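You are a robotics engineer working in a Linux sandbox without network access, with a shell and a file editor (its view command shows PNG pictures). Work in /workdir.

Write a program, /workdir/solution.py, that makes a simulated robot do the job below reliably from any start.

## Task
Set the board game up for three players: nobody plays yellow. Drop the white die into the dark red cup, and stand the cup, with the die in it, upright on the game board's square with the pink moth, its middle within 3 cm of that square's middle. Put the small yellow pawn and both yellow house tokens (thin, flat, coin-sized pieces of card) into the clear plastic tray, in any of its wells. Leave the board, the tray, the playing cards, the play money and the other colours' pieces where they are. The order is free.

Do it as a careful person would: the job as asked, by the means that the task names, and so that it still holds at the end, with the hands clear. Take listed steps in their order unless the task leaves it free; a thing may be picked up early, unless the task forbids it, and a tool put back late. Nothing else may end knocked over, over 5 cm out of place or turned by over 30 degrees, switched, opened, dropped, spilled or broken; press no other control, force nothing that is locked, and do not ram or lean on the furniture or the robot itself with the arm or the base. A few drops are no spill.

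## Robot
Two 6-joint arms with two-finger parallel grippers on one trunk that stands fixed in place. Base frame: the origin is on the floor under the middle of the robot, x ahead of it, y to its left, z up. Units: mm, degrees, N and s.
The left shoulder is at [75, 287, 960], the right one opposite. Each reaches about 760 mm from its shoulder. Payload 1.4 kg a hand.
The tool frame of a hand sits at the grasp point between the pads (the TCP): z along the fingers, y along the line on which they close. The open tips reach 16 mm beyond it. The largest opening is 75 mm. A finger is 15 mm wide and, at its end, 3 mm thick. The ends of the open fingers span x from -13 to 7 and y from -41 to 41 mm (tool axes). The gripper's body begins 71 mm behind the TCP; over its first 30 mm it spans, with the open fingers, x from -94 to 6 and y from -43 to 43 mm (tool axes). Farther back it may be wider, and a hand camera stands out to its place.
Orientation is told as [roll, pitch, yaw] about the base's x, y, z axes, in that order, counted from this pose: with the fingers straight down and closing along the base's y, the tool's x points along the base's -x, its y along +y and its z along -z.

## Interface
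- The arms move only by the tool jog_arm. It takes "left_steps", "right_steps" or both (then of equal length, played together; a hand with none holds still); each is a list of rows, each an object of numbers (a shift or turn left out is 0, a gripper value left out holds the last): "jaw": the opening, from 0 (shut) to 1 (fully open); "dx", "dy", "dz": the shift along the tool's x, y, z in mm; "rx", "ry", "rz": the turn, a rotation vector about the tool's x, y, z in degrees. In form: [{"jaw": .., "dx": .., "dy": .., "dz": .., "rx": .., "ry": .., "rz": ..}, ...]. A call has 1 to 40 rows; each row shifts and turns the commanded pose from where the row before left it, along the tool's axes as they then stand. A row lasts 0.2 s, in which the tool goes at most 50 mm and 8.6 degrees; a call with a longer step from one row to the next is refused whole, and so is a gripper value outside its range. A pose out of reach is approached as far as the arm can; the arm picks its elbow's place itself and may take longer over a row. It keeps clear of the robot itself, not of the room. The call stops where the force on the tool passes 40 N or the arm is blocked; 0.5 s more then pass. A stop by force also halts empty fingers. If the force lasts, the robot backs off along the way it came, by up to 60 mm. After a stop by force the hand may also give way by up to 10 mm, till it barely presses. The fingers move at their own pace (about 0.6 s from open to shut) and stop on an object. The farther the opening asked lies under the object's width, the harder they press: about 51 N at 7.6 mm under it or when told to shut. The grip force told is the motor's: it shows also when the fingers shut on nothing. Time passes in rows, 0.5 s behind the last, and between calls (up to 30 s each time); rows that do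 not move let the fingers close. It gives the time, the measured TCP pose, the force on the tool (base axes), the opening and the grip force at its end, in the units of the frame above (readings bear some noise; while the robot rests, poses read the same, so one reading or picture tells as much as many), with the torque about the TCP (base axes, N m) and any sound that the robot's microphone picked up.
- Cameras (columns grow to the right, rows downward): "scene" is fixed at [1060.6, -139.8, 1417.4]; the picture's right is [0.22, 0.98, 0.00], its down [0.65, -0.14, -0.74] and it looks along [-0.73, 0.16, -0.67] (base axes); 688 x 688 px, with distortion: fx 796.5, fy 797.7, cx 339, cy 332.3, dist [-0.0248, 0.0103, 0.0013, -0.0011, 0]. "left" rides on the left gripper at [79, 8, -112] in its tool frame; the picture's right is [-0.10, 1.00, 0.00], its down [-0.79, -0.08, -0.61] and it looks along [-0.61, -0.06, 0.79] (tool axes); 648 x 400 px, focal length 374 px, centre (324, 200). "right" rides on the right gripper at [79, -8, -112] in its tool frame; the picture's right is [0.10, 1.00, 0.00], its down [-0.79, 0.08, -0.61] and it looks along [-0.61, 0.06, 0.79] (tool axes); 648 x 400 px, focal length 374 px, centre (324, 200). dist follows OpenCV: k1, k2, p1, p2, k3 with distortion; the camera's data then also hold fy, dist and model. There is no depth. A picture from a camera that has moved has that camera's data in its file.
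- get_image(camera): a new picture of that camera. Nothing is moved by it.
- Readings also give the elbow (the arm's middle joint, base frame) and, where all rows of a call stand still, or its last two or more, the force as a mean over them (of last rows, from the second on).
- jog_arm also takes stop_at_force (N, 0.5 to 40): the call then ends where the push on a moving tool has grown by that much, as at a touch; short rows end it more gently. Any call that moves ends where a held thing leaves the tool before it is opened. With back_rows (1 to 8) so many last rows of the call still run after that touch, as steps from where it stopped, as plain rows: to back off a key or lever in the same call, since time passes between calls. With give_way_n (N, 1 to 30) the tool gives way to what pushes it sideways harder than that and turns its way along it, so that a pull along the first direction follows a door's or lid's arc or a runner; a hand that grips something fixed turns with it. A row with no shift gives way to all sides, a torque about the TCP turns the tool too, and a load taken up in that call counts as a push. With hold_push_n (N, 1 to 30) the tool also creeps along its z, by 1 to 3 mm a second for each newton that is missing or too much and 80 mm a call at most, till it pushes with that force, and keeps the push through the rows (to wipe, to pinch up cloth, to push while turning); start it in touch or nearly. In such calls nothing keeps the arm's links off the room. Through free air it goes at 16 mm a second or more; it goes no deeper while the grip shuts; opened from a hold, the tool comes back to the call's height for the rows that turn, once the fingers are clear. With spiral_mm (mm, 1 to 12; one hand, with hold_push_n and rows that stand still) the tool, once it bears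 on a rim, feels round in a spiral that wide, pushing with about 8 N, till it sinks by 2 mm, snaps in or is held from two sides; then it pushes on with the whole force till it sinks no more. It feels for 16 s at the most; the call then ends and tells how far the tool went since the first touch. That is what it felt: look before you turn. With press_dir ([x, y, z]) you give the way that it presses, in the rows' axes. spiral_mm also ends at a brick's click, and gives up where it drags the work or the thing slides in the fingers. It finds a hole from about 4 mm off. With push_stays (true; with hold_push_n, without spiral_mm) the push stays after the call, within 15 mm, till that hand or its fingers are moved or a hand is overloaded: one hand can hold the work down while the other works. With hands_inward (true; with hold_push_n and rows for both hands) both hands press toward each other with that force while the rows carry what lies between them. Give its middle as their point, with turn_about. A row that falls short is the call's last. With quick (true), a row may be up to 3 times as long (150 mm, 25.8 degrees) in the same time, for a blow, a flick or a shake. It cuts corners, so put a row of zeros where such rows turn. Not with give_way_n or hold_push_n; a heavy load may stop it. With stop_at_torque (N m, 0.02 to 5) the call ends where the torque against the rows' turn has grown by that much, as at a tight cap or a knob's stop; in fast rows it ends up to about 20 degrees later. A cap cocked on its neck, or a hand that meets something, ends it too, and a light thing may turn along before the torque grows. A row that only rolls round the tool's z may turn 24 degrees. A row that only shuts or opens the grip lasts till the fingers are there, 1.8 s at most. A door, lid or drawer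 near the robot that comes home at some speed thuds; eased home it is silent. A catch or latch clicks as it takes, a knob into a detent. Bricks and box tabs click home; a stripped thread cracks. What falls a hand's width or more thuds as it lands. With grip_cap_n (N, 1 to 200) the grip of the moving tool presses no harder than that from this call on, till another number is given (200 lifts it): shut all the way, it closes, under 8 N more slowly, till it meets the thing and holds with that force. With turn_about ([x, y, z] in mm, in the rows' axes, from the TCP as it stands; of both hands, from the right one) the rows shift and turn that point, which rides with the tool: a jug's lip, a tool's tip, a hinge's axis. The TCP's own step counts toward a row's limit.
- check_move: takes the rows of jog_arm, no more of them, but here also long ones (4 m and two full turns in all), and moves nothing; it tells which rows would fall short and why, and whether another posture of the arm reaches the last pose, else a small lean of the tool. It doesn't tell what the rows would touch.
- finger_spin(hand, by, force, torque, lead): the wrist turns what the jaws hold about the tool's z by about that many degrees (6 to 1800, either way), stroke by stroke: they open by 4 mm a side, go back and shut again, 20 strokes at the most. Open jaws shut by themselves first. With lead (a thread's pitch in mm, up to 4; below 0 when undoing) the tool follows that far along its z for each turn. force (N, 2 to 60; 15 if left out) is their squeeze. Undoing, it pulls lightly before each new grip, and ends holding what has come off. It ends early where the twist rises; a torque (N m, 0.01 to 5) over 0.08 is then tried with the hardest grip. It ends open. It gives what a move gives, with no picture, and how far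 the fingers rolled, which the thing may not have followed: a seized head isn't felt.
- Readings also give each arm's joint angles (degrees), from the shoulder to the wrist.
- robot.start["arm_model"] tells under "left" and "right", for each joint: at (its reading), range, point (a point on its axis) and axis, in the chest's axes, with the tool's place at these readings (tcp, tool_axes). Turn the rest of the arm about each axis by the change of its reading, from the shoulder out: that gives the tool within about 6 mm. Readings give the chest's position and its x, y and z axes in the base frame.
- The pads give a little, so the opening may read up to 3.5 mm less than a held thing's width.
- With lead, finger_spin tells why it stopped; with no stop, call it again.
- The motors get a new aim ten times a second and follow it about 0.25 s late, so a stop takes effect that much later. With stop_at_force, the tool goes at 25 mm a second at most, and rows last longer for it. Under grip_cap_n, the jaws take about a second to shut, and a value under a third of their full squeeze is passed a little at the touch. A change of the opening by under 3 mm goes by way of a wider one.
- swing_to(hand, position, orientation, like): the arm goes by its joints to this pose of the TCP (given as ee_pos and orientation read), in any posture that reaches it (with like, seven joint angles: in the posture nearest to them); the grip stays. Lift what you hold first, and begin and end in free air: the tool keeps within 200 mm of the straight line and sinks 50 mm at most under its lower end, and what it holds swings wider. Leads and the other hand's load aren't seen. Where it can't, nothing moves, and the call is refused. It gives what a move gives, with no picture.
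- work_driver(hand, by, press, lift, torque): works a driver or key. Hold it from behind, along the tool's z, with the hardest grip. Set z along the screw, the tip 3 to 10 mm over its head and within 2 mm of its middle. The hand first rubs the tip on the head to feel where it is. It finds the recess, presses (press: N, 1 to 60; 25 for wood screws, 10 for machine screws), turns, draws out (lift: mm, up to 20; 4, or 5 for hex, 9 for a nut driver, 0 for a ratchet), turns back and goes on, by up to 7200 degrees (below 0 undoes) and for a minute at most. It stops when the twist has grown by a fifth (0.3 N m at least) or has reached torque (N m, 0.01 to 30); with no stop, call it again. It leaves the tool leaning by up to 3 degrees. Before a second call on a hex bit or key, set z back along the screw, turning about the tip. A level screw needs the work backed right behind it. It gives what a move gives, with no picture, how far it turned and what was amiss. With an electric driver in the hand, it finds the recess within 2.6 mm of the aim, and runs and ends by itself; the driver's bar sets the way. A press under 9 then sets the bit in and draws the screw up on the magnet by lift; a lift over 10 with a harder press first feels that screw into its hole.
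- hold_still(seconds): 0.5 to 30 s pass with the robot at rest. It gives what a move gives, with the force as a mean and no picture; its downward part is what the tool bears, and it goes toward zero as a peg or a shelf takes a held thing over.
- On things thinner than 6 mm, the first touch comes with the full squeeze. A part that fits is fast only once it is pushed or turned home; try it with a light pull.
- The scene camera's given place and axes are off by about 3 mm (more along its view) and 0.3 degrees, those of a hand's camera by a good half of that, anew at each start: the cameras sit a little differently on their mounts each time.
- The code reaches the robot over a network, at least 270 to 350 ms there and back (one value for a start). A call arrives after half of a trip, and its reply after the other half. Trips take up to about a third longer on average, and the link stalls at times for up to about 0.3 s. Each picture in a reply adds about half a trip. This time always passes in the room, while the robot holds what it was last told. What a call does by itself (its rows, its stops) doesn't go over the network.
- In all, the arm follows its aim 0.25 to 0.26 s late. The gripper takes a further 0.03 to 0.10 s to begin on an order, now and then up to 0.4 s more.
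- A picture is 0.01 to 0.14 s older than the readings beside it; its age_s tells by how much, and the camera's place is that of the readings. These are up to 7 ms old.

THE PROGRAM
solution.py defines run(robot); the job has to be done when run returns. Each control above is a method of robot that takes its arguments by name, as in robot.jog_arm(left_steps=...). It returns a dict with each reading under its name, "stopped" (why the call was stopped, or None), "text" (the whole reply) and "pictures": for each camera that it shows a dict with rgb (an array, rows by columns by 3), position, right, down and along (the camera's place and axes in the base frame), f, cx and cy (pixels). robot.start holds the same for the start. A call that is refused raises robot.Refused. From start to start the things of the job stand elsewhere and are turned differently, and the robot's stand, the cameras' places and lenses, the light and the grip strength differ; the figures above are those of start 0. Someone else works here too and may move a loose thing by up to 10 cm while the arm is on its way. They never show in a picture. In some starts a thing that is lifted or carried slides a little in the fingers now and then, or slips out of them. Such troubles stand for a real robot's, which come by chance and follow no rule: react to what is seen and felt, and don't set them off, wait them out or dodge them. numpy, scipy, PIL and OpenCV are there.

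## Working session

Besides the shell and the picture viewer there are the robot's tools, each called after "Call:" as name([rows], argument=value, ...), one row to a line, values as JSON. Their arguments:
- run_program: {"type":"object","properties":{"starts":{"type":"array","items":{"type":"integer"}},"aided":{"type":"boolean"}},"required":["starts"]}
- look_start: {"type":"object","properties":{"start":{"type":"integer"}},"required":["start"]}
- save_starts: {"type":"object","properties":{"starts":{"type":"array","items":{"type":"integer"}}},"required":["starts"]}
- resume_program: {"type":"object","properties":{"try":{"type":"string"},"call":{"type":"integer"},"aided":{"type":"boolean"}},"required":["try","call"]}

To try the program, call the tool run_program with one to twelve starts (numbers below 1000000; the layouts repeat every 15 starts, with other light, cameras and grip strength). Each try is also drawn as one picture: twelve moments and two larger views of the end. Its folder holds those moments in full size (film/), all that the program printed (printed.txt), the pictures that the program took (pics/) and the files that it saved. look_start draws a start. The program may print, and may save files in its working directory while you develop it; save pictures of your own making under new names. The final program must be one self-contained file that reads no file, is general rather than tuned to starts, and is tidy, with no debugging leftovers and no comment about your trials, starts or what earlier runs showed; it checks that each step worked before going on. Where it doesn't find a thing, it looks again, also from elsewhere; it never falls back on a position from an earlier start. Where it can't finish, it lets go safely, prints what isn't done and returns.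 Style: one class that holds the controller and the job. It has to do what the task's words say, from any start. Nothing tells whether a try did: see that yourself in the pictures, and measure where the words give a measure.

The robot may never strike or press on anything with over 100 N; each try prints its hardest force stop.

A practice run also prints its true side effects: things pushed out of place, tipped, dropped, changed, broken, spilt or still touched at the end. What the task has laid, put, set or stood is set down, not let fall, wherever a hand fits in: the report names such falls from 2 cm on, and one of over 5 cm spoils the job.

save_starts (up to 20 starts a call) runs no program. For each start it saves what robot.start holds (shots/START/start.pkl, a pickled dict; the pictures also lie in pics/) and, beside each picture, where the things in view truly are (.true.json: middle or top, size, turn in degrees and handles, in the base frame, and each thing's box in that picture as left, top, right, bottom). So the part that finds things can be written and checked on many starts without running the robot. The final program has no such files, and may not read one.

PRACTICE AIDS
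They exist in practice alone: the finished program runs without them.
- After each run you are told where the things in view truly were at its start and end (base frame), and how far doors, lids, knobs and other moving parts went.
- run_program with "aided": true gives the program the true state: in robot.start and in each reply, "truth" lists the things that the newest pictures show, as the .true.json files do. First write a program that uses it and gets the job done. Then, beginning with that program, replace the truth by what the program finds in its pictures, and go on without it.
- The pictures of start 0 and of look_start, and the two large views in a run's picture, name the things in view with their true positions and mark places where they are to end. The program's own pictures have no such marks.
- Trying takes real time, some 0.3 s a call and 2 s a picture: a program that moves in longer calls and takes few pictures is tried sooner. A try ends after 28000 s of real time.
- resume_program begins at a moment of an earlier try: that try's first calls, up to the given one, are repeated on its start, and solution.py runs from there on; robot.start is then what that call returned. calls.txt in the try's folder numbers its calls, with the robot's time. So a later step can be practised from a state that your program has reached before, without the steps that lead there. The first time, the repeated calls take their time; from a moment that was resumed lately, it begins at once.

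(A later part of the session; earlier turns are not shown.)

View /workdir/v/sc0.png

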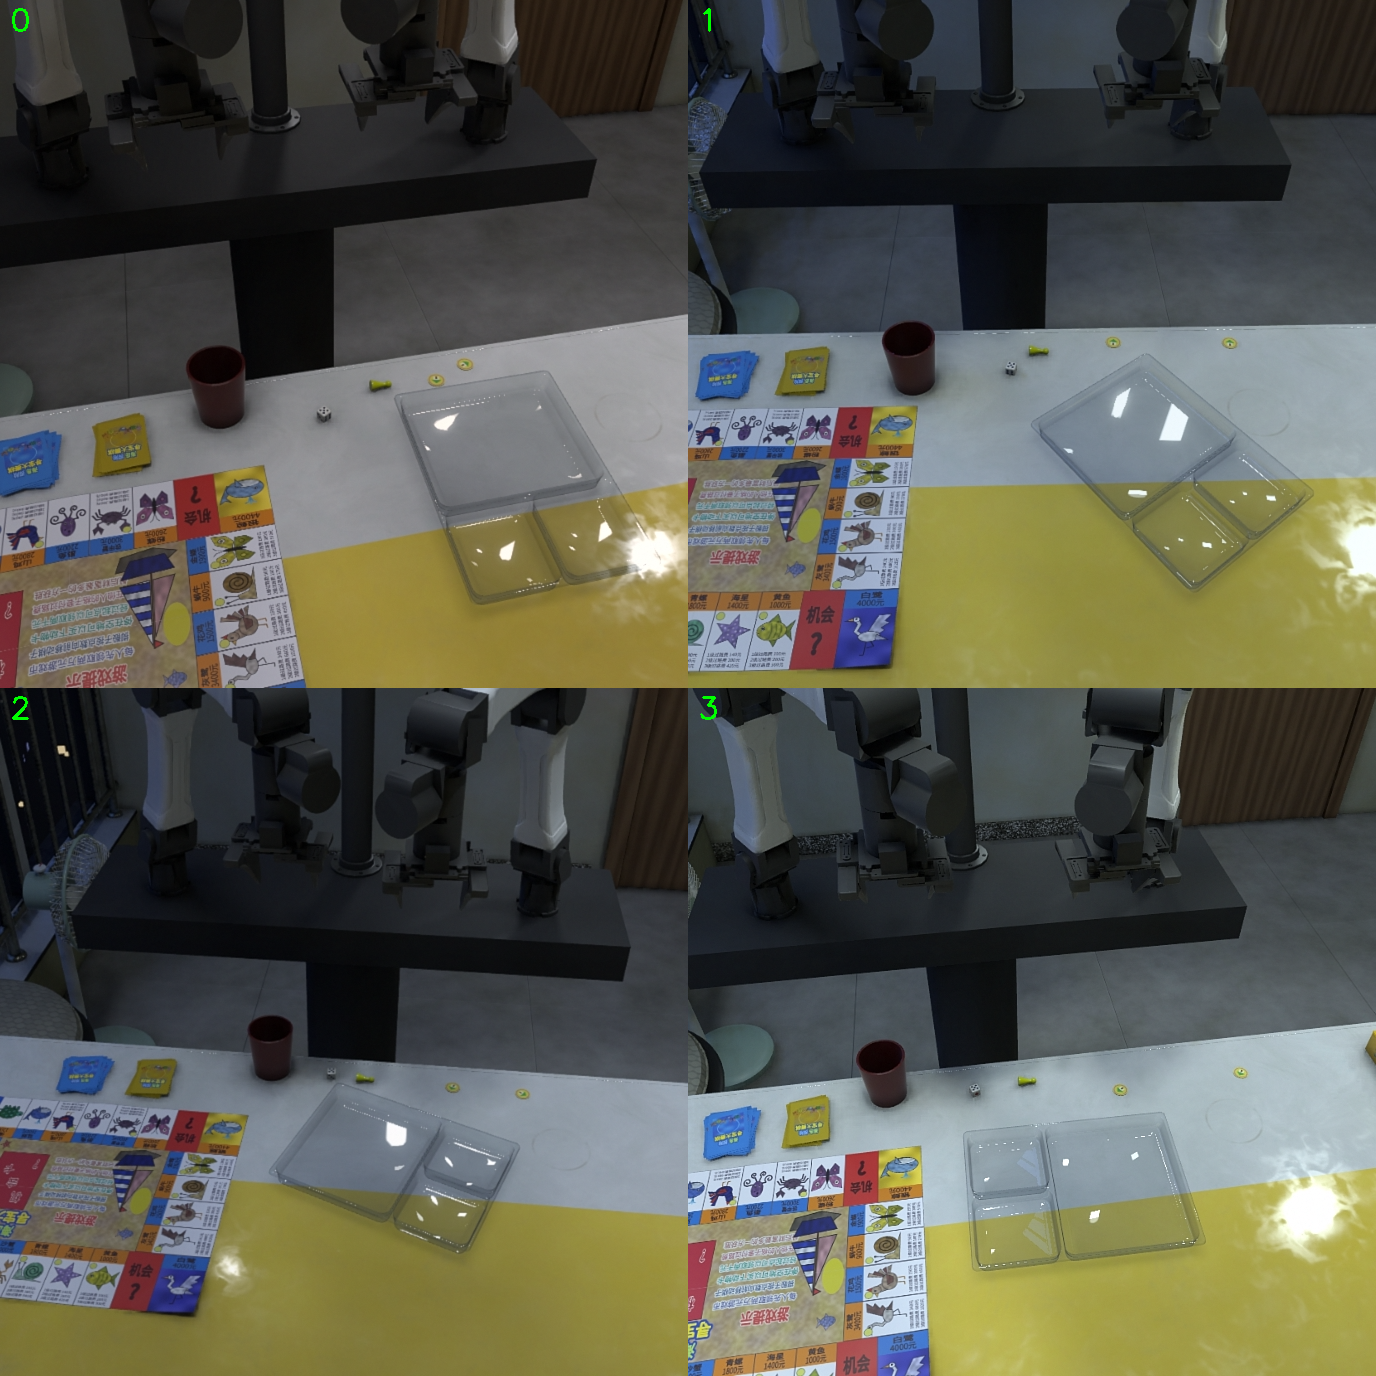

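View /workdir/v/sc1.png

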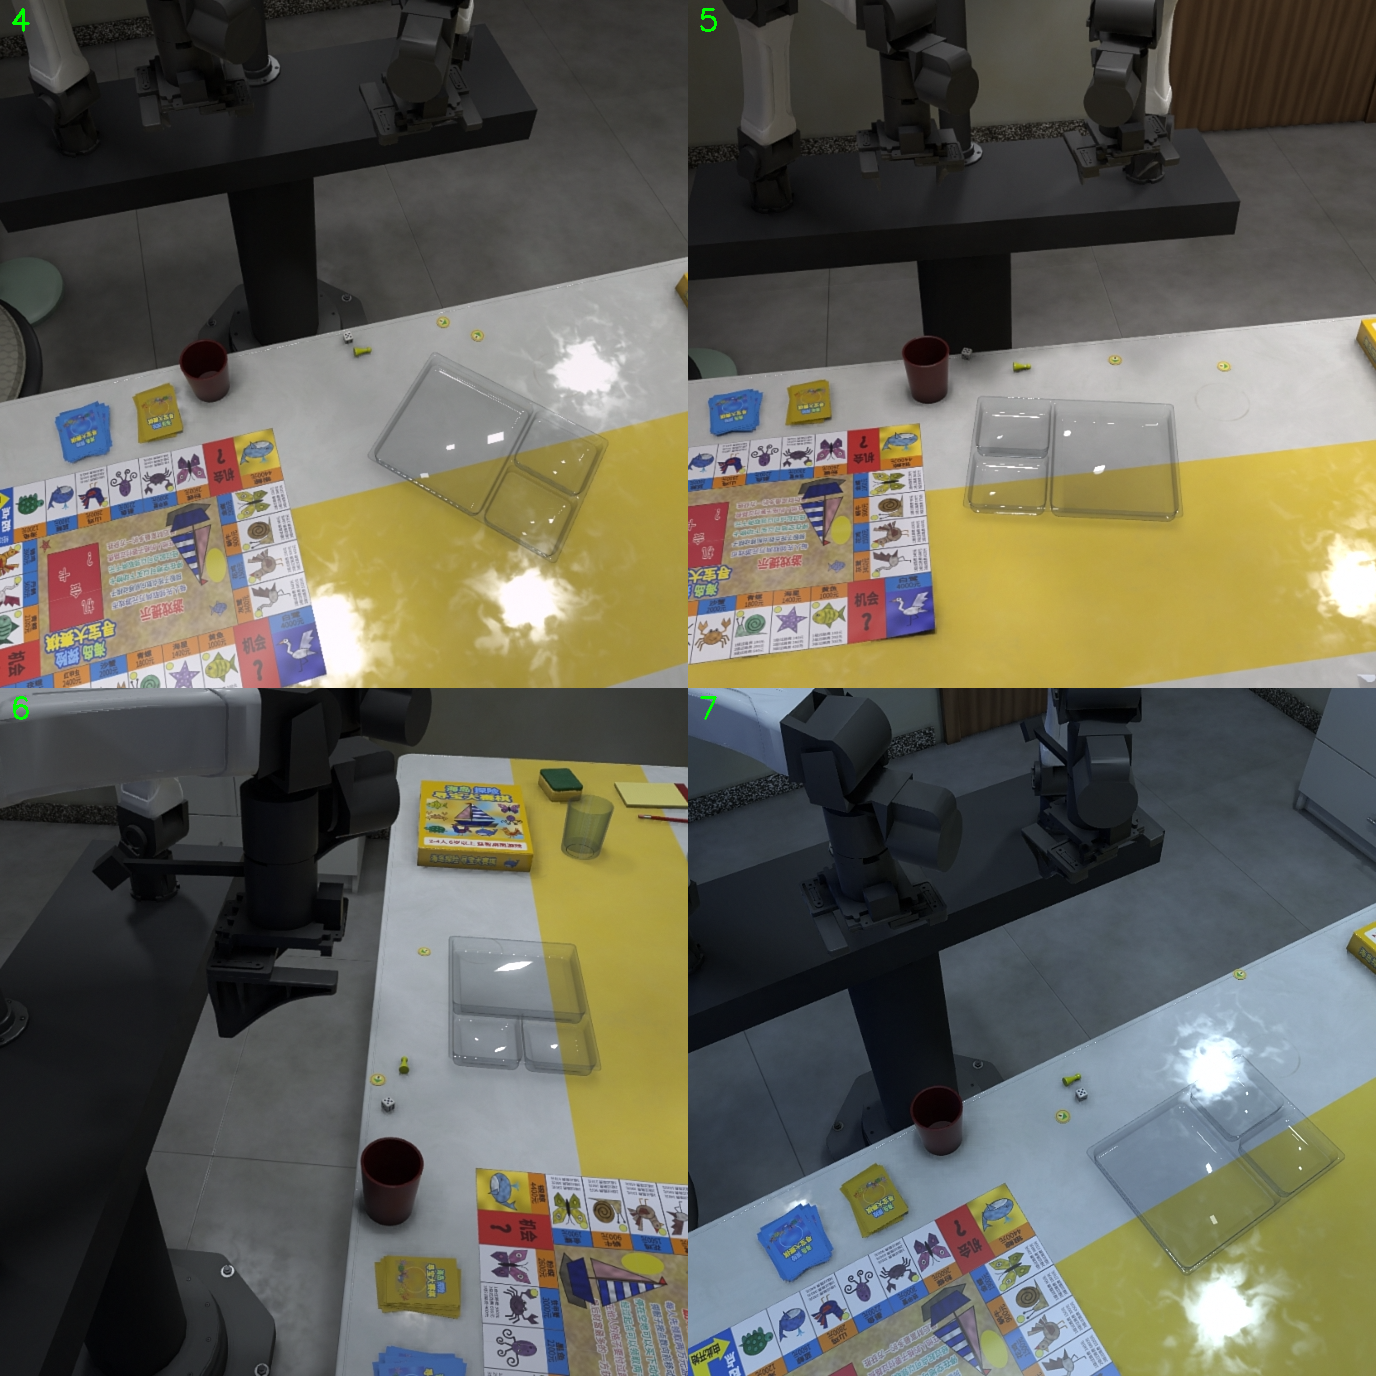

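View /workdir/v/sc2.png

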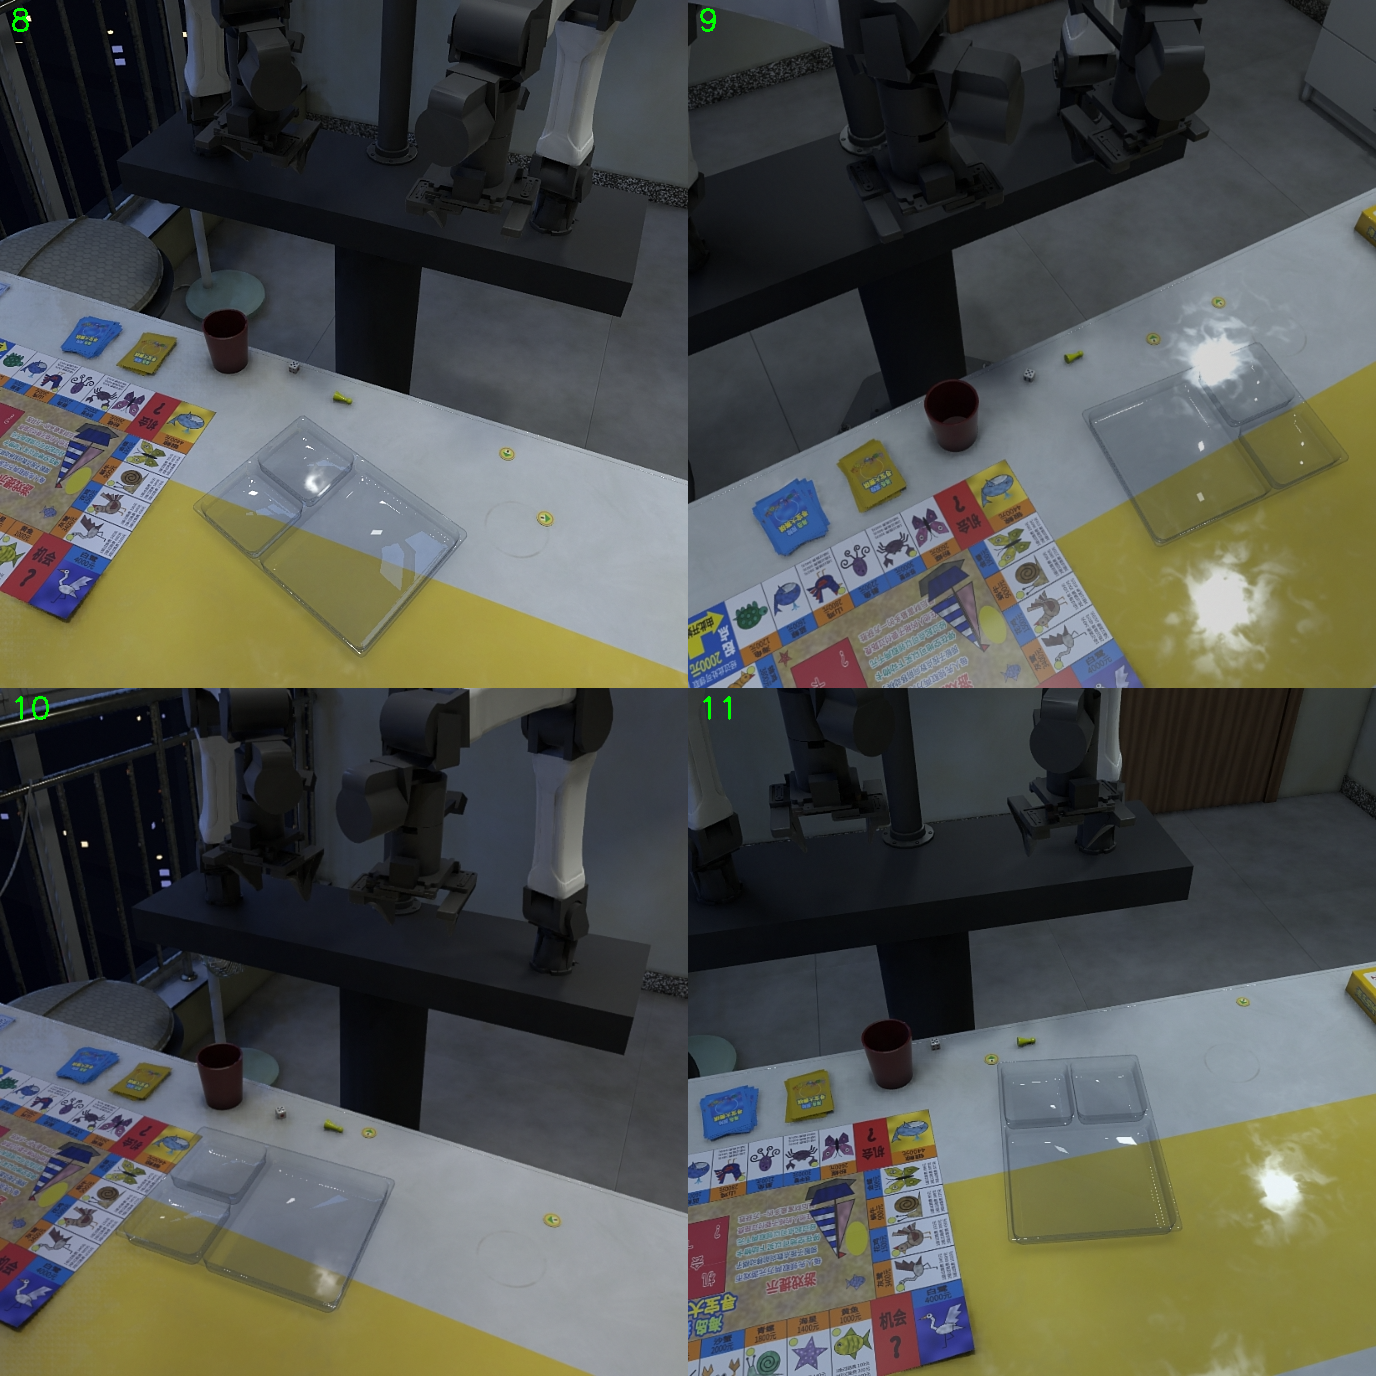

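View /workdir/v/sc3.png

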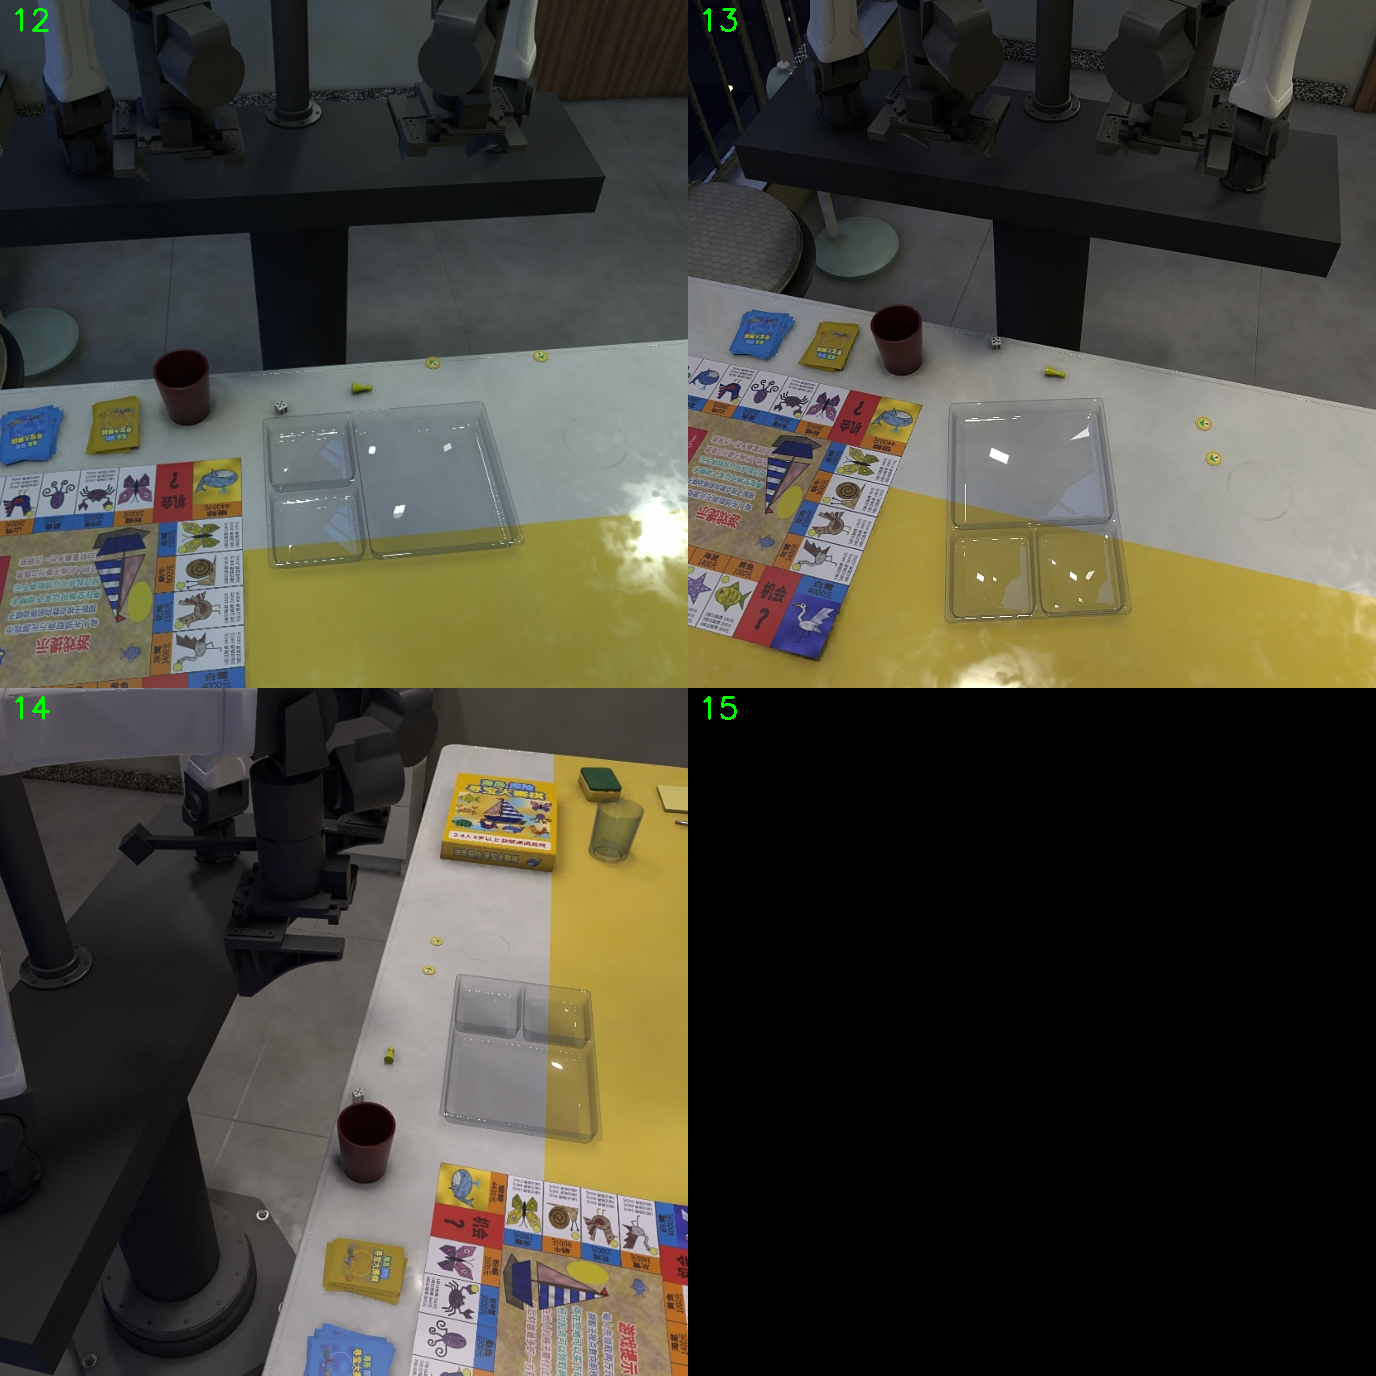

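```bash
cd /workdir; cat > tr.py <<'E'
import json,pickle,sys,glob
def truth(i):
    out={}
    for c in ['scene','left','right']:
        for t in json.load(open(f'shots/{i}/pics/000_{c}.true.json'))['things']:
            if 'card' in t['name']: continue
            p=t.get('centre',t.get('top'))
            out[(t['name'],tuple(p))]=t
    return list(out.values())
if __name__=='__main__':
  for i in map(int,sys.argv[1:]):
    s=pickle.load(open(f'shots/{i}/start.pkl','rb'))
    print(i,s['left_ee_pos'],s['right_ee_pos'],s['chest position'],s['pictures']['scene']['position'],s['pictures']['scene']['f'],s['pictures']['left']['f'],s['pictures']['right']['f'])
    for t in truth(i):
        print('   ',t['name'],t.get('centre',t.get('top')),t['size'],t['yaw'],t.get('tilt'))
E
python3 tr.py $(seq 0 14)
```

```text
0 [254.4, 95.5, 1006.9] [305.4, -143.7, 1010.0] [-0.1, -0.1, 960.1] [1060.6 -139.8 1417.4] 796.5 373.9 373.9
    die [458.0, -23.0, 746.0] [13.0, 13.0, 13.0] -150.0 0
    dice cup [424.0, -136.0, 778.0] [64.0, 62.0, 75.0] 129.0 0
    pink moth square [545.0, -219.0, 741.0] [40.0, 60.0] -90.0 None
    yellow pawn [425.0, 53.0, 745.0] [13.0, 13.0, 26.0] -90.0 96
    clear game tray [594.0, 152.0, 753.0] [186.0, 262.0, 26.0] 90.0 0
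    yellow house token [427.0, 121.0, 740.0] [21.0, 21.0, 1.0] -105.0 0
    yellow house token [408.0, 164.0, 740.0] [21.0, 21.0, 1.0] 20.0 0
1 [284.1, 173.3, 1006.8] [307.8, -127.6, 1006.7] [0.0, -0.1, 960.0] [1120.8   15.7 1466.7] 761.6 373.9 373.9
    die [457.0, 16.0, 746.0] [13.0, 13.0, 13.0] 163.0 0
    dice cup [468.0, -107.0, 778.0] [64.0, 62.0, 75.0] 98.0 0
    pink moth square [545.0, -219.0, 741.0] [40.0, 60.0] -90.0 None
    yellow pawn [425.0, 53.0, 745.0] [13.0, 13.0, 26.0] -90.0 96
    clear game tray [612.0, 191.0, 753.0] [186.0, 262.0, 26.0] 126.0 0
    yellow house token [407.0, 153.0, 740.0] [21.0, 21.0, 1.0] 81.0 0
    yellow house token [412.0, 309.0, 740.0] [21.0, 21.0, 1.0] 82.0 0
2 [307.8, 131.5, 1006.6] [263.3, -72.9, 1006.5] [0.2, -0.0, 960.0] [1341.4  117.8 1599.4] 912.1 373.9 373.9
    die [371.0, 4.0, 746.0] [13.0, 13.0, 13.0] -86.0 0
    dice cup [363.0, -83.0, 778.0] [64.0, 62.0, 75.0] 0.0 0
    pink moth square [495.0, -219.0, 741.0] [40.0, 60.0] -90.0 None
    yellow pawn [375.0, 53.0, 745.0] [13.0, 13.0, 26.0] -90.0 96
    clear game tray [543.0, 106.0, 753.0] [186.0, 262.0, 26.0] 159.0 0
    yellow house token [375.0, 177.0, 740.0] [21.0, 21.0, 1.0] -112.0 0
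    yellow house token [378.0, 275.0, 740.0] [21.0, 21.0, 1.0] -34.0 0
3 [290.2, 163.9, 1006.6] [259.5, -88.4, 1006.6] [-0.0, 0.1, 960.1] [1017.3  -35.1 1492.2] 700.1 373.9 373.9
    die [383.0, -22.0, 746.0] [13.0, 13.0, 13.0] 19.0 0
    dice cup [365.0, -142.0, 778.0] [64.0, 62.0, 75.0] 155.0 0
    pink moth square [495.0, -219.0, 741.0] [40.0, 60.0] -90.0 None
    yellow pawn [375.0, 53.0, 745.0] [13.0, 13.0, 26.0] -90.0 96
    clear game tray [562.0, 87.0, 753.0] [186.0, 262.0, 26.0] -1.0 0
    yellow house token [406.0, 180.0, 740.0] [21.0, 21.0, 1.0] -148.0 0
    yellow house token [400.0, 359.0, 740.0] [21.0, 21.0, 1.0] -128.0 0
4 [299.6, 148.3, 1006.5] [246.6, -114.0, 1032.3] [0.1, -0.1, 960.1] [ 989.3 -118.4 1628.3] 705.9 373.9 373.9
    die [449.0, 37.0, 746.0] [13.0, 13.0, 13.0] -177.0 0
    dice cup [476.0, -171.0, 778.0] [64.0, 62.0, 75.0] -174.0 0
    pink moth square [595.0, -219.0, 741.0] [40.0, 60.0] -90.0 None
    yellow pawn [475.0, 53.0, 745.0] [13.0, 13.0, 26.0] -90.0 96
    clear game tray [672.0, 171.0, 753.0] [186.0, 262.0, 26.0] 134.0 0
    yellow house token [488.0, 227.0, 740.0] [21.0, 21.0, 1.0] 43.0 0
    yellow house token [453.0, 185.0, 740.0] [21.0, 21.0, 1.0] -43.0 0
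5 [281.2, 181.5, 1006.5] [260.4, -83.2, 1006.7] [-0.1, -0.1, 959.9] [1332.5  -84.8 1640.4] 912.1 373.9 373.9
    die [338.0, -24.0, 746.0] [13.0, 13.0, 13.0] -115.0 0
    dice cup [400.0, -83.0, 778.0] [64.0, 62.0, 75.0] 178.0 0
    pink moth square [495.0, -218.0, 741.0] [40.0, 60.0] -90.0 None
    yellow pawn [375.0, 53.0, 745.0] [13.0, 13.0, 26.0] -90.0 96
    clear game tray [564.0, 93.0, 753.0] [186.0, 262.0, 26.0] -12.0 0
    yellow house token [375.0, 190.0, 740.0] [21.0, 21.0, 1.0] -105.0 0
    yellow house token [411.0, 344.0, 740.0] [21.0, 21.0, 1.0] -18.0 0
6 [285.0, 171.0, 1006.6] [261.6, -80.1, 1007.0] [0.1, -0.2, 960.0] [ 409.9 -586.3 1425. ] 755.8 373.9 373.9
    die [408.0, 30.0, 746.0] [13.0, 13.0, 13.0] 131.0 0
    dice cup [416.0, -109.0, 778.0] [64.0, 62.0, 75.0] 149.0 0
    pink moth square [545.0, -169.0, 741.0] [40.0, 60.0] -90.0 None
    yellow pawn [425.0, 103.0, 745.0] [13.0, 13.0, 26.0] -90.0 96
    clear game tray [576.0, 232.0, 753.0] [186.0, 262.0, 26.0] -1.0 0
    yellow house token [393.0, 76.0, 740.0] [21.0, 21.0, 1.0] 171.0 0
    yellow house token [447.0, 354.0, 740.0] [21.0, 21.0, 1.0] 124.0 0
7 [286.5, 168.5, 1007.0] [262.5, -76.7, 1006.9] [-0.2, -0.0, 960.1] [ 874.6 -222.3 1584.2] 733.2 373.9 373.9
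    die [453.0, 99.0, 746.0] [13.0, 13.0, 13.0] -94.0 0
    dice cup [415.0, -90.0, 778.0] [64.0, 62.0, 75.0] -43.0 0
    pink moth square [545.0, -169.0, 741.0] [40.0, 60.0] -90.0 None
    yellow pawn [425.0, 103.0, 745.0] [13.0, 13.0, 26.0] -90.0 96
    clear game tray [618.0, 191.0, 753.0] [186.0, 262.0, 26.0] -176.0 0
    yellow house token [466.0, 62.0, 740.0] [21.0, 21.0, 1.0] -41.0 0
    yellow house token [389.0, 428.0, 740.0] [21.0, 21.0, 1.0] -169.0 0
8 [319.9, 230.2, 1006.3] [268.5, -51.9, 1006.9] [0.0, -0.0, 959.8] [1033.1  354.4 1493.1] 714.4 373.9 373.9
    die [398.0, 15.0, 746.0] [13.0, 13.0, 13.0] 83.0 0
    dice cup [417.0, -80.0, 778.0] [64.0, 62.0, 75.0] 65.0 0
    pink moth square [545.0, -169.0, 741.0] [40.0, 60.0] -90.0 None
    yellow pawn [425.0, 103.0, 745.0] [13.0, 13.0, 26.0] -90.0 96
    clear game tray [619.0, 164.0, 753.0] [186.0, 262.0, 26.0] -19.0 0
    yellow house token [426.0, 334.0, 740.0] [21.0, 21.0, 1.0] -93.0 0
    yellow house token [503.0, 399.0, 740.0] [21.0, 21.0, 1.0] 13.0 0
9 [284.4, 177.0, 1007.3] [268.5, -45.6, 1006.8] [-0.0, 0.1, 960.1] [ 832.4 -229.5 1547.4] 729.4 373.9 373.9
    die [373.0, 34.0, 746.0] [13.0, 13.0, 13.0] 127.0 0
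    dice cup [400.0, -86.0, 778.0] [64.0, 62.0, 75.0] 66.0 0
    pink moth square [495.0, -169.0, 741.0] [40.0, 60.0] -90.0 None
    yellow pawn [375.0, 103.0, 745.0] [13.0, 13.0, 26.0] -90.0 96
    clear game tray [568.0, 180.0, 753.0] [186.0, 262.0, 26.0] 175.0 0
    yellow house token [394.0, 333.0, 740.0] [21.0, 21.0, 1.0] 99.0 0
    yellow house token [401.0, 214.0, 740.0] [21.0, 21.0, 1.0] 69.0 0
10 [293.6, 160.2, 1006.5] [267.1, -48.6, 1007.2] [-0.0, 0.1, 960.0] [1071.2  422.8 1384. ] 712.0 373.9 373.9
    die [431.0, 24.0, 746.0] [13.0, 13.0, 13.0] 47.0 0
    dice cup [432.0, -68.0, 778.0] [64.0, 62.0, 75.0] 123.0 0
    pink moth square [545.0, -169.0, 741.0] [40.0, 60.0] -90.0 None
    yellow pawn [425.0, 103.0, 745.0] [13.0, 13.0, 26.0] -90.0 96
    clear game tray [601.0, 94.0, 753.0] [186.0, 262.0, 26.0] 4.0 0
    yellow house token [410.0, 147.0, 740.0] [21.0, 21.0, 1.0] 94.0 0
    yellow house token [457.0, 400.0, 740.0] [21.0, 21.0, 1.0] -156.0 0
11 [287.3, 167.8, 1006.2] [252.2, -107.0, 1028.9] [0.0, 0.2, 960.0] [1070.   -69.9 1451.1] 711.9 373.9 373.9
    die [351.0, -24.0, 746.0] [13.0, 13.0, 13.0] 91.0 0
    dice cup [390.0, -87.0, 778.0] [64.0, 62.0, 75.0] 31.0 0
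    pink moth square [495.0, -169.0, 741.0] [40.0, 60.0] -90.0 None
    yellow pawn [375.0, 103.0, 745.0] [13.0, 13.0, 26.0] -90.0 96
    clear game tray [570.0, 121.0, 753.0] [186.0, 262.0, 26.0] -100.0 0
    yellow house token [393.0, 48.0, 740.0] [21.0, 21.0, 1.0] 86.0 0
    yellow house token [368.0, 443.0, 740.0] [21.0, 21.0, 1.0] -129.0 0
12 [298.2, 147.6, 1007.0] [304.3, -134.6, 1007.0] [0.1, 0.0, 960.0] [1032.6  -44.6 1479.2] 764.3 373.9 373.9
    die [447.0, -50.0, 746.0] [13.0, 13.0, 13.0] -154.0 0
    dice cup [433.0, -162.0, 778.0] [64.0, 62.0, 75.0] 83.0 0
    pink moth square [545.0, -219.0, 741.0] [40.0, 60.0] -90.0 None
    yellow pawn [425.0, 53.0, 745.0] [13.0, 13.0, 26.0] -90.0 96
    clear game tray [570.0, 60.0, 753.0] [186.0, 262.0, 26.0] 0.0 0
    yellow house token [388.0, 150.0, 740.0] [21.0, 21.0, 1.0] 129.0 0
    yellow house token [390.0, 294.0, 740.0] [21.0, 21.0, 1.0] -71.0 0
13 [273.3, 189.4, 1033.6] [267.4, -47.8, 1006.7] [-0.1, 0.0, 960.1] [ 955.9  197.6 1528.8] 751.6 373.9 373.9
    die [347.0, 15.0, 746.0] [13.0, 13.0, 13.0] -157.0 0
    dice cup [399.0, -98.0, 778.0] [64.0, 62.0, 75.0] -50.0 0
    pink moth square [495.0, -169.0, 741.0] [40.0, 60.0] -90.0 None
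    yellow pawn [375.0, 103.0, 745.0] [13.0, 13.0, 26.0] -90.0 96
    clear game tray [566.0, 117.0, 753.0] [186.0, 262.0, 26.0] 107.0 0
    yellow house token [403.0, 298.0, 740.0] [21.0, 21.0, 1.0] -179.0 0
    yellow house token [450.0, 314.0, 740.0] [21.0, 21.0, 1.0] -151.0 0
14 [252.6, 99.3, 1006.9] [253.9, -98.9, 1006.7] [-0.3, 0.2, 959.9] [ 453.6 -612.5 1445.8] 735.9 373.9 373.9
    die [348.0, -27.0, 746.0] [13.0, 13.0, 13.0] 31.0 0
    dice cup [375.0, -123.0, 778.0] [64.0, 62.0, 75.0] 169.0 0
    pink moth square [495.0, -218.0, 741.0] [40.0, 60.0] -90.0 None
    yellow pawn [375.0, 53.0, 745.0] [13.0, 13.0, 26.0] -90.0 96
    clear game tray [542.0, 84.0, 753.0] [186.0, 262.0, 26.0] -178.0 0
    yellow house token [402.0, 242.0, 740.0] [21.0, 21.0, 1.0] -14.0 0
    yellow house token [404.0, 315.0, 740.0] [21.0, 21.0, 1.0] -81.0 0
```

```bash
cd /workdir; python3 -c "
import cv2, numpy as np
rows=[np.hstack([cv2.imread(f'shots/{i}/pics/000_{c}.png') for c in ['right','left']]) for i in (0,4,9)]
cv2.imwrite('v/h.png',np.vstack(rows))
im=cv2.imread('shots/6/pics/000_scene.png')[0:380,60:440]
im=np.clip((im/255.)**0.5*300,0,255).astype(np.uint8)
im2=cv2.imread('shots/12/pics/000_scene.png')[0:200,80:280]
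im2=np.clip((im2/255.)**0.5*350,0,255).astype(np.uint8)
cv2.imwrite('v/g.png',np.hstack([cv2.resize(im,(760,760),interpolation=cv2.INTER_CUBIC),cv2.resize(im2,(760,760),interpolation=cv2.INTER_CUBIC)]))
"
```

```text
(no output)
```

View /workdir/v/h.png

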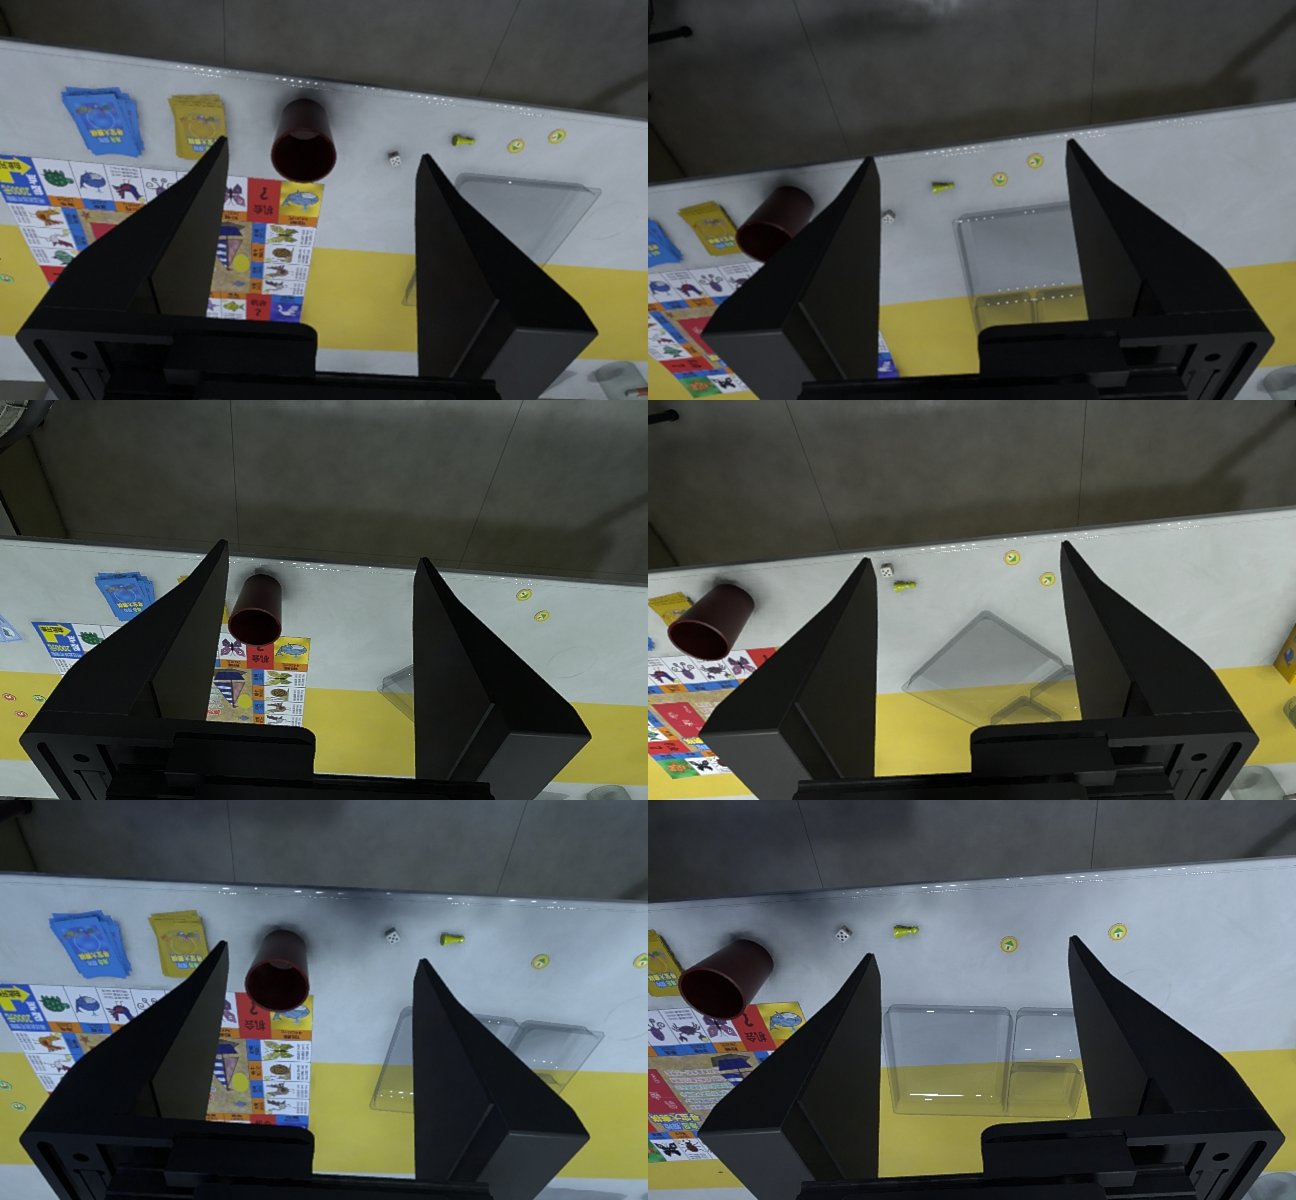

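View /workdir/v/g.png

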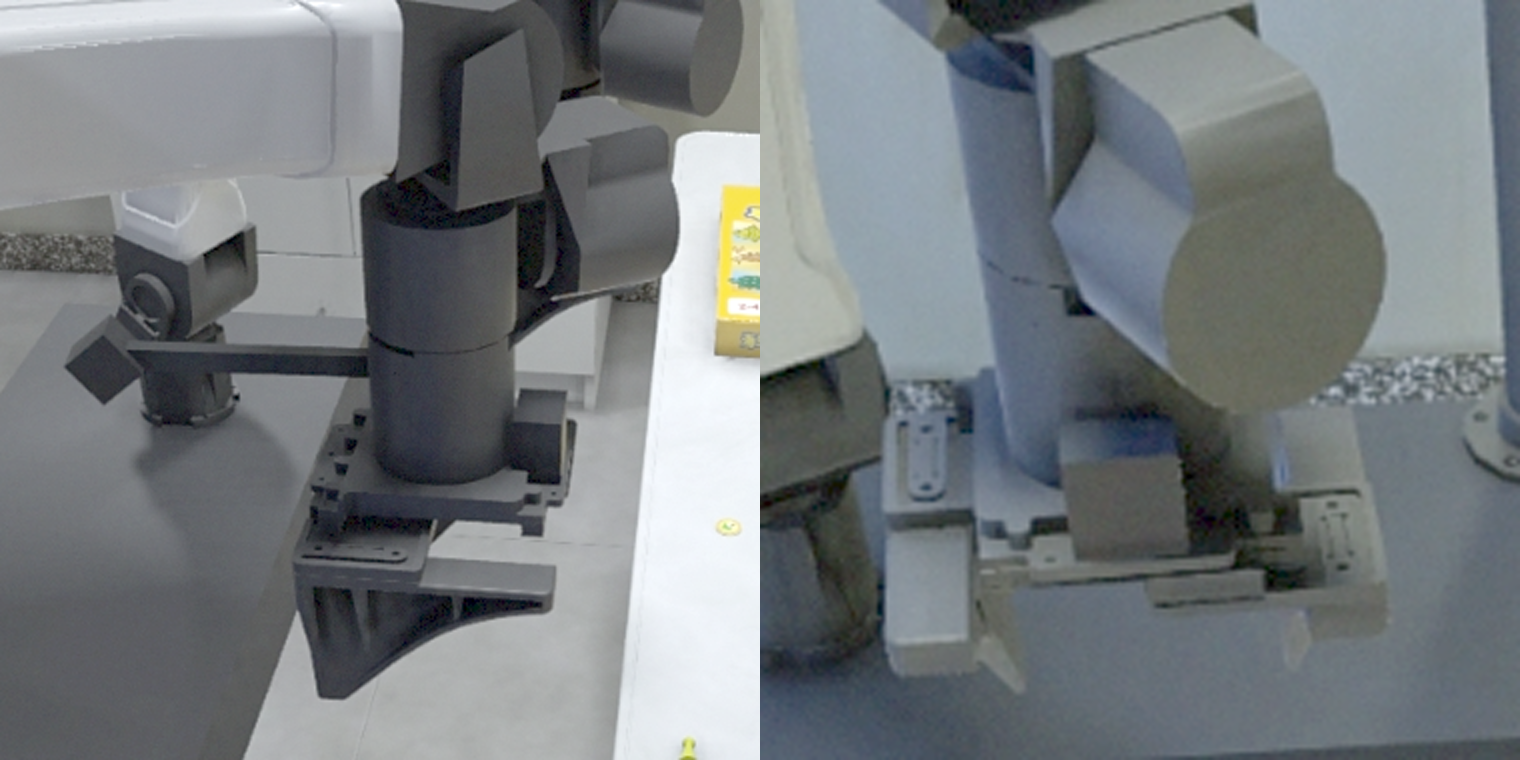

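```bash
cd /workdir; cat > solution.py <<'E'
import os, sys, time, numpy as np
def run(robot):
    print(os.getcwd(), os.listdir('.'), os.path.exists('/workdir/tr.py'), [a for a in dir(robot) if not a.startswith('_')])
    print(robot.start.keys())
    print([ (t['name']) for t in robot.start.get('truth',[])] if isinstance(robot.start.get('truth'),list) else robot.start.get('truth'))
    def show(r,tag):
        print(tag, r['clock'], r['left_ee_pos'], r['left_orientation'], r['left_wrist_force'], r['left_width'], r['left_joint angles'], r['stopped'], list(r['pictures']))
    r=robot.jog_arm(left_steps=[{'dx':0}]); show(r,'zero'); print(r['text']); print(r.keys())
    r=robot.jog_arm(left_steps=[{'dx':0}]); show(r,'zero')
    r=robot.jog_arm(left_steps=[{'dx':-25}]*4); show(r,'x+100')
    r=robot.jog_arm(left_steps=[{'dx':0}]); show(r,'zero')
    r=robot.hold_still(seconds=1); show(r,'hold')
    r=robot.jog_arm(left_steps=[{'dz':25}]*4); show(r,'z-100')
    r=robot.hold_still(seconds=1); show(r,'hold')
    for i in range(4):
        r=robot.jog_arm(left_steps=[{'dy':2}]); show(r,'y+2')
    for i in range(4):
        r=robot.jog_arm(left_steps=[{'dy':-2}]); show(r,'y-2')
    for i in range(4):
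        r=robot.jog_arm(left_steps=[{'dx':-2}]); show(r,'x+2')
    for i in range(4):
        r=robot.jog_arm(left_steps=[{'dx':2}]); show(r,'x-2')
    r=robot.get_image(camera='left'); print(r.keys(), r['text'])
    r=robot.check_move(left_steps=[{'dx':-400}]); print(r.keys(), r['text'])
    r=robot.jog_arm(left_steps=[{'jaw':0}]); show(r,'shut')
    r=robot.get_image(camera='left')
    r=robot.swing_to(hand='left',position=[400,250,900],orientation=[0,0,0]); show(r,'swing'); print(r['text'])
E
```

```text
(no output)
```

Call:
run_program(starts=[0], aided=true)

```text
start 0: the program ran to its end; ended at 31 s after 28 calls; force stops 0; side effects: none; picture: runs/002_start0/film.png
truly, at the start (base frame, mm): die middle [458.0, -23.0, 746.0], turned -150.0 degrees; dice cup middle [424.0, -136.0, 778.0], turned 129.0 degrees; pink moth square top [545.0, -219.0, 741.0], turned -90.0 degrees; yellow pawn middle [425.0, 53.0, 745.0], turned -90.0 degrees; clear game tray middle [594.0, 152.0, 753.0], turned 90.0 degrees; yellow house token middle [427.0, 121.0, 740.0], turned -105.0 degrees; yellow house token middle [408.0, 164.0, 740.0], turned 20.0 degrees; yellow-backed golden moth card middle [450.0, -247.0, 744.0]; yellow-backed silver whale card middle [453.0, -247.0, 746.0]; yellow-backed night moth card middle [449.0, -247.0, 743.0]; yellow-backed white egret card middle [453.0, -247.0, 745.0]; yellow-backed sand crab card middle [447.0, -249.0, 742.0]; yellow-backed purple crab card middle [443.0, -249.0, 740.0]; yellow-backed red crane card middle [452.0, -248.0, 745.0]; yellow-backed turtle card middle [445.0, -251.0, 741.0]; yellow-backed speckled hen card middle [451.0, -250.0, 744.0]
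truly, at the end (base frame, mm): die middle [458.0, -23.0, 746.0], turned -150.0 degrees; dice cup middle [424.0, -136.0, 778.0], turned 129.0 degrees; pink moth square top [545.0, -219.0, 741.0], turned -90.0 degrees; yellow pawn middle [425.0, 53.0, 745.0], turned -90.0 degrees; clear game tray middle [594.0, 152.0, 753.0], turned 90.0 degrees; yellow house token middle [427.0, 121.0, 740.0], turned -105.0 degrees; yellow house token middle [408.0, 164.0, 740.0], turned 20.0 degrees; yellow-backed golden moth card middle [450.0, -247.0, 744.0]; yellow-backed silver whale card middle [453.0, -247.0, 746.0]; yellow-backed night moth card middle [449.0, -247.0, 743.0]; yellow-backed white egret card middle [453.0, -247.0, 745.0]; yellow-backed sand crab card middle [447.0, -249.0, 742.0]; yellow-backed purple crab card middle [443.0, -249.0, 740.0]; yellow-backed red crane card middle [452.0, -248.0, 745.0]; yellow-backed turtle card middle [445.0, -251.0, 741.0]; yellow-backed speckled hen card middle [451.0, -250.0, 744.0]
, 27.1, 0.0, 89.0, 64.2, 89.6, 30.8] None []
y-2 17.3 [347.0, 98.1, 902.8] [-0.4, 0.1, -0.2] [0.0, 0.1, -0.4] 75.0 [31.2, 27.1, 0.0, 88.6, 64.2, 89.6, 31.0] None []
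y-2 18.3 [347.7, 96.5, 904.3] [-0.6, -0.1, -0.2] [-3.0, 2.1, -0.2] 75.0 [31.4, 27.1, 0.0, 88.2, 64.3, 89.6, 31.1] None []
x+2 19.4 [349.4, 96.4, 905.6] [-0.7, -0.3, -0.2] [-5.3, 3.2, -1.1] 75.0 [31.3, 27.2, 0.0, 87.7, 64.5, 89.6, 31.1] None []
x+2 20.4 [351.4, 95.1, 906.3] [-0.7, -0.4, -0.2] [-6.0, 3.7, -2.5] 75.0 [31.2, 27.6, 0.0, 86.9, 64.8, 89.6, 31.1] None []
x+2 21.5 [353.4, 94.6, 906.5] [-0.7, -0.4, -0.1] [-4.9, 2.3, -0.7] 75.0 [31.1, 28.0, 0.0, 86.2, 65.0, 89.6, 31.1] None []
x+2 22.5 [354.9, 94.6, 906.8] [-0.7, -0.4, 0.0] [-7.3, 3.9, -2.2] 75.0 [31.0, 28.3, 0.0, 85.7, 65.2, 89.6, 31.0] None []
x-2 23.5 [354.9, 94.2, 907.0] [-0.8, -0.5, -0.1] [-0.5, -0.5, 0.0] 75.0 [31.1, 28.3, 0.0, 85.7, 65.2, 89.6, 31.0] None []
x-2 24.6 [354.0, 94.5, 906.2] [-0.7, -0.3, -0.1] [2.3, -2.2, 1.2] 75.0 [31.2, 28.3, 0.0, 85.9, 65.2, 89.6, 31.0] None []
x-2 25.7 [350.5, 95.8, 902.8] [-0.3, 0.3, -0.2] [3.3, -2.3, 0.6] 75.0 [31.2, 28.3, 0.0, 86.8, 65.0, 89.6, 31.1] None []
x-2 26.7 [348.8, 95.8, 901.4] [-0.2, 0.4, -0.2] [4.8, -1.5, 0.4] 75.0 [31.4, 28.2, 0.0, 87.3, 64.8, 89.6, 31.2] None []
dict_keys(['stopped', 'text', 'taken', 'truth', 'pictures']) taken
dict_keys(['stopped', 'text', 'left hand would fall short', 'truth', 'pictures']) left hand would fall short: row 1 (row 1: joint 4 at its end (1 is at the shoulder); short by 280.0 mm and 0.0 degrees; no clear posture reaches the last pose from here)
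shut 29.0 [347.5, 95.6, 901.8] [-0.1, 0.6, -0.3] [1.5, -0.6, -0.9] 0.0 [31.5, 28.2, 0.0, 87.3, 65.0, 89.6, 31.3] None []
swing 30.8 [403.2, 250.0, 897.0] [0.0, 0.0, 0.2] [5.9, -1.4, 0.2] 0.0 [7.3, 28.1, 0.0, 88.4, 63.5, 90.0, 7.5] None []
clock: 30.8
left_ee_pos: [403.2, 250.0, 897.0]
left_orientation: [0.0, 0.0, 0.2]
left_wrist_force: [5.9, -1.4, 0.2]
left_wrist_torque: [0.05, -0.03, 0.06]
left_width: 0.0
left_grasp_force: 35.3
left_joint angles: [7.3, 28.1, 0.0, 88.4, 63.5, 90.0, 7.5]
left_elbow: [202.6, 282.3, 1192.2]
right_ee_pos: [305.4, -143.6, 1010.0]
right_orientation: [0.2, -1.2, 0.2]
right_wrist_force: [-0.3, -0.3, 0.4]
right_wrist_torque: [0.01, 0.01, 0.03]
right_width: 74.9
right_grasp_force: 0.2
right_joint angles: [28.6, 11.8, 0.0, 84.6, 82.5, 90.4, 28.4]
right_elbow: [125.4, -266.0, 1218.8]
chest position: [-0.1, -0.1, 960.1]
chest axes: [[1.0, 0.0001, 0.0], [-0.0001, 1.0, 0.0], [0.0, 0.0, 1.0]]
```

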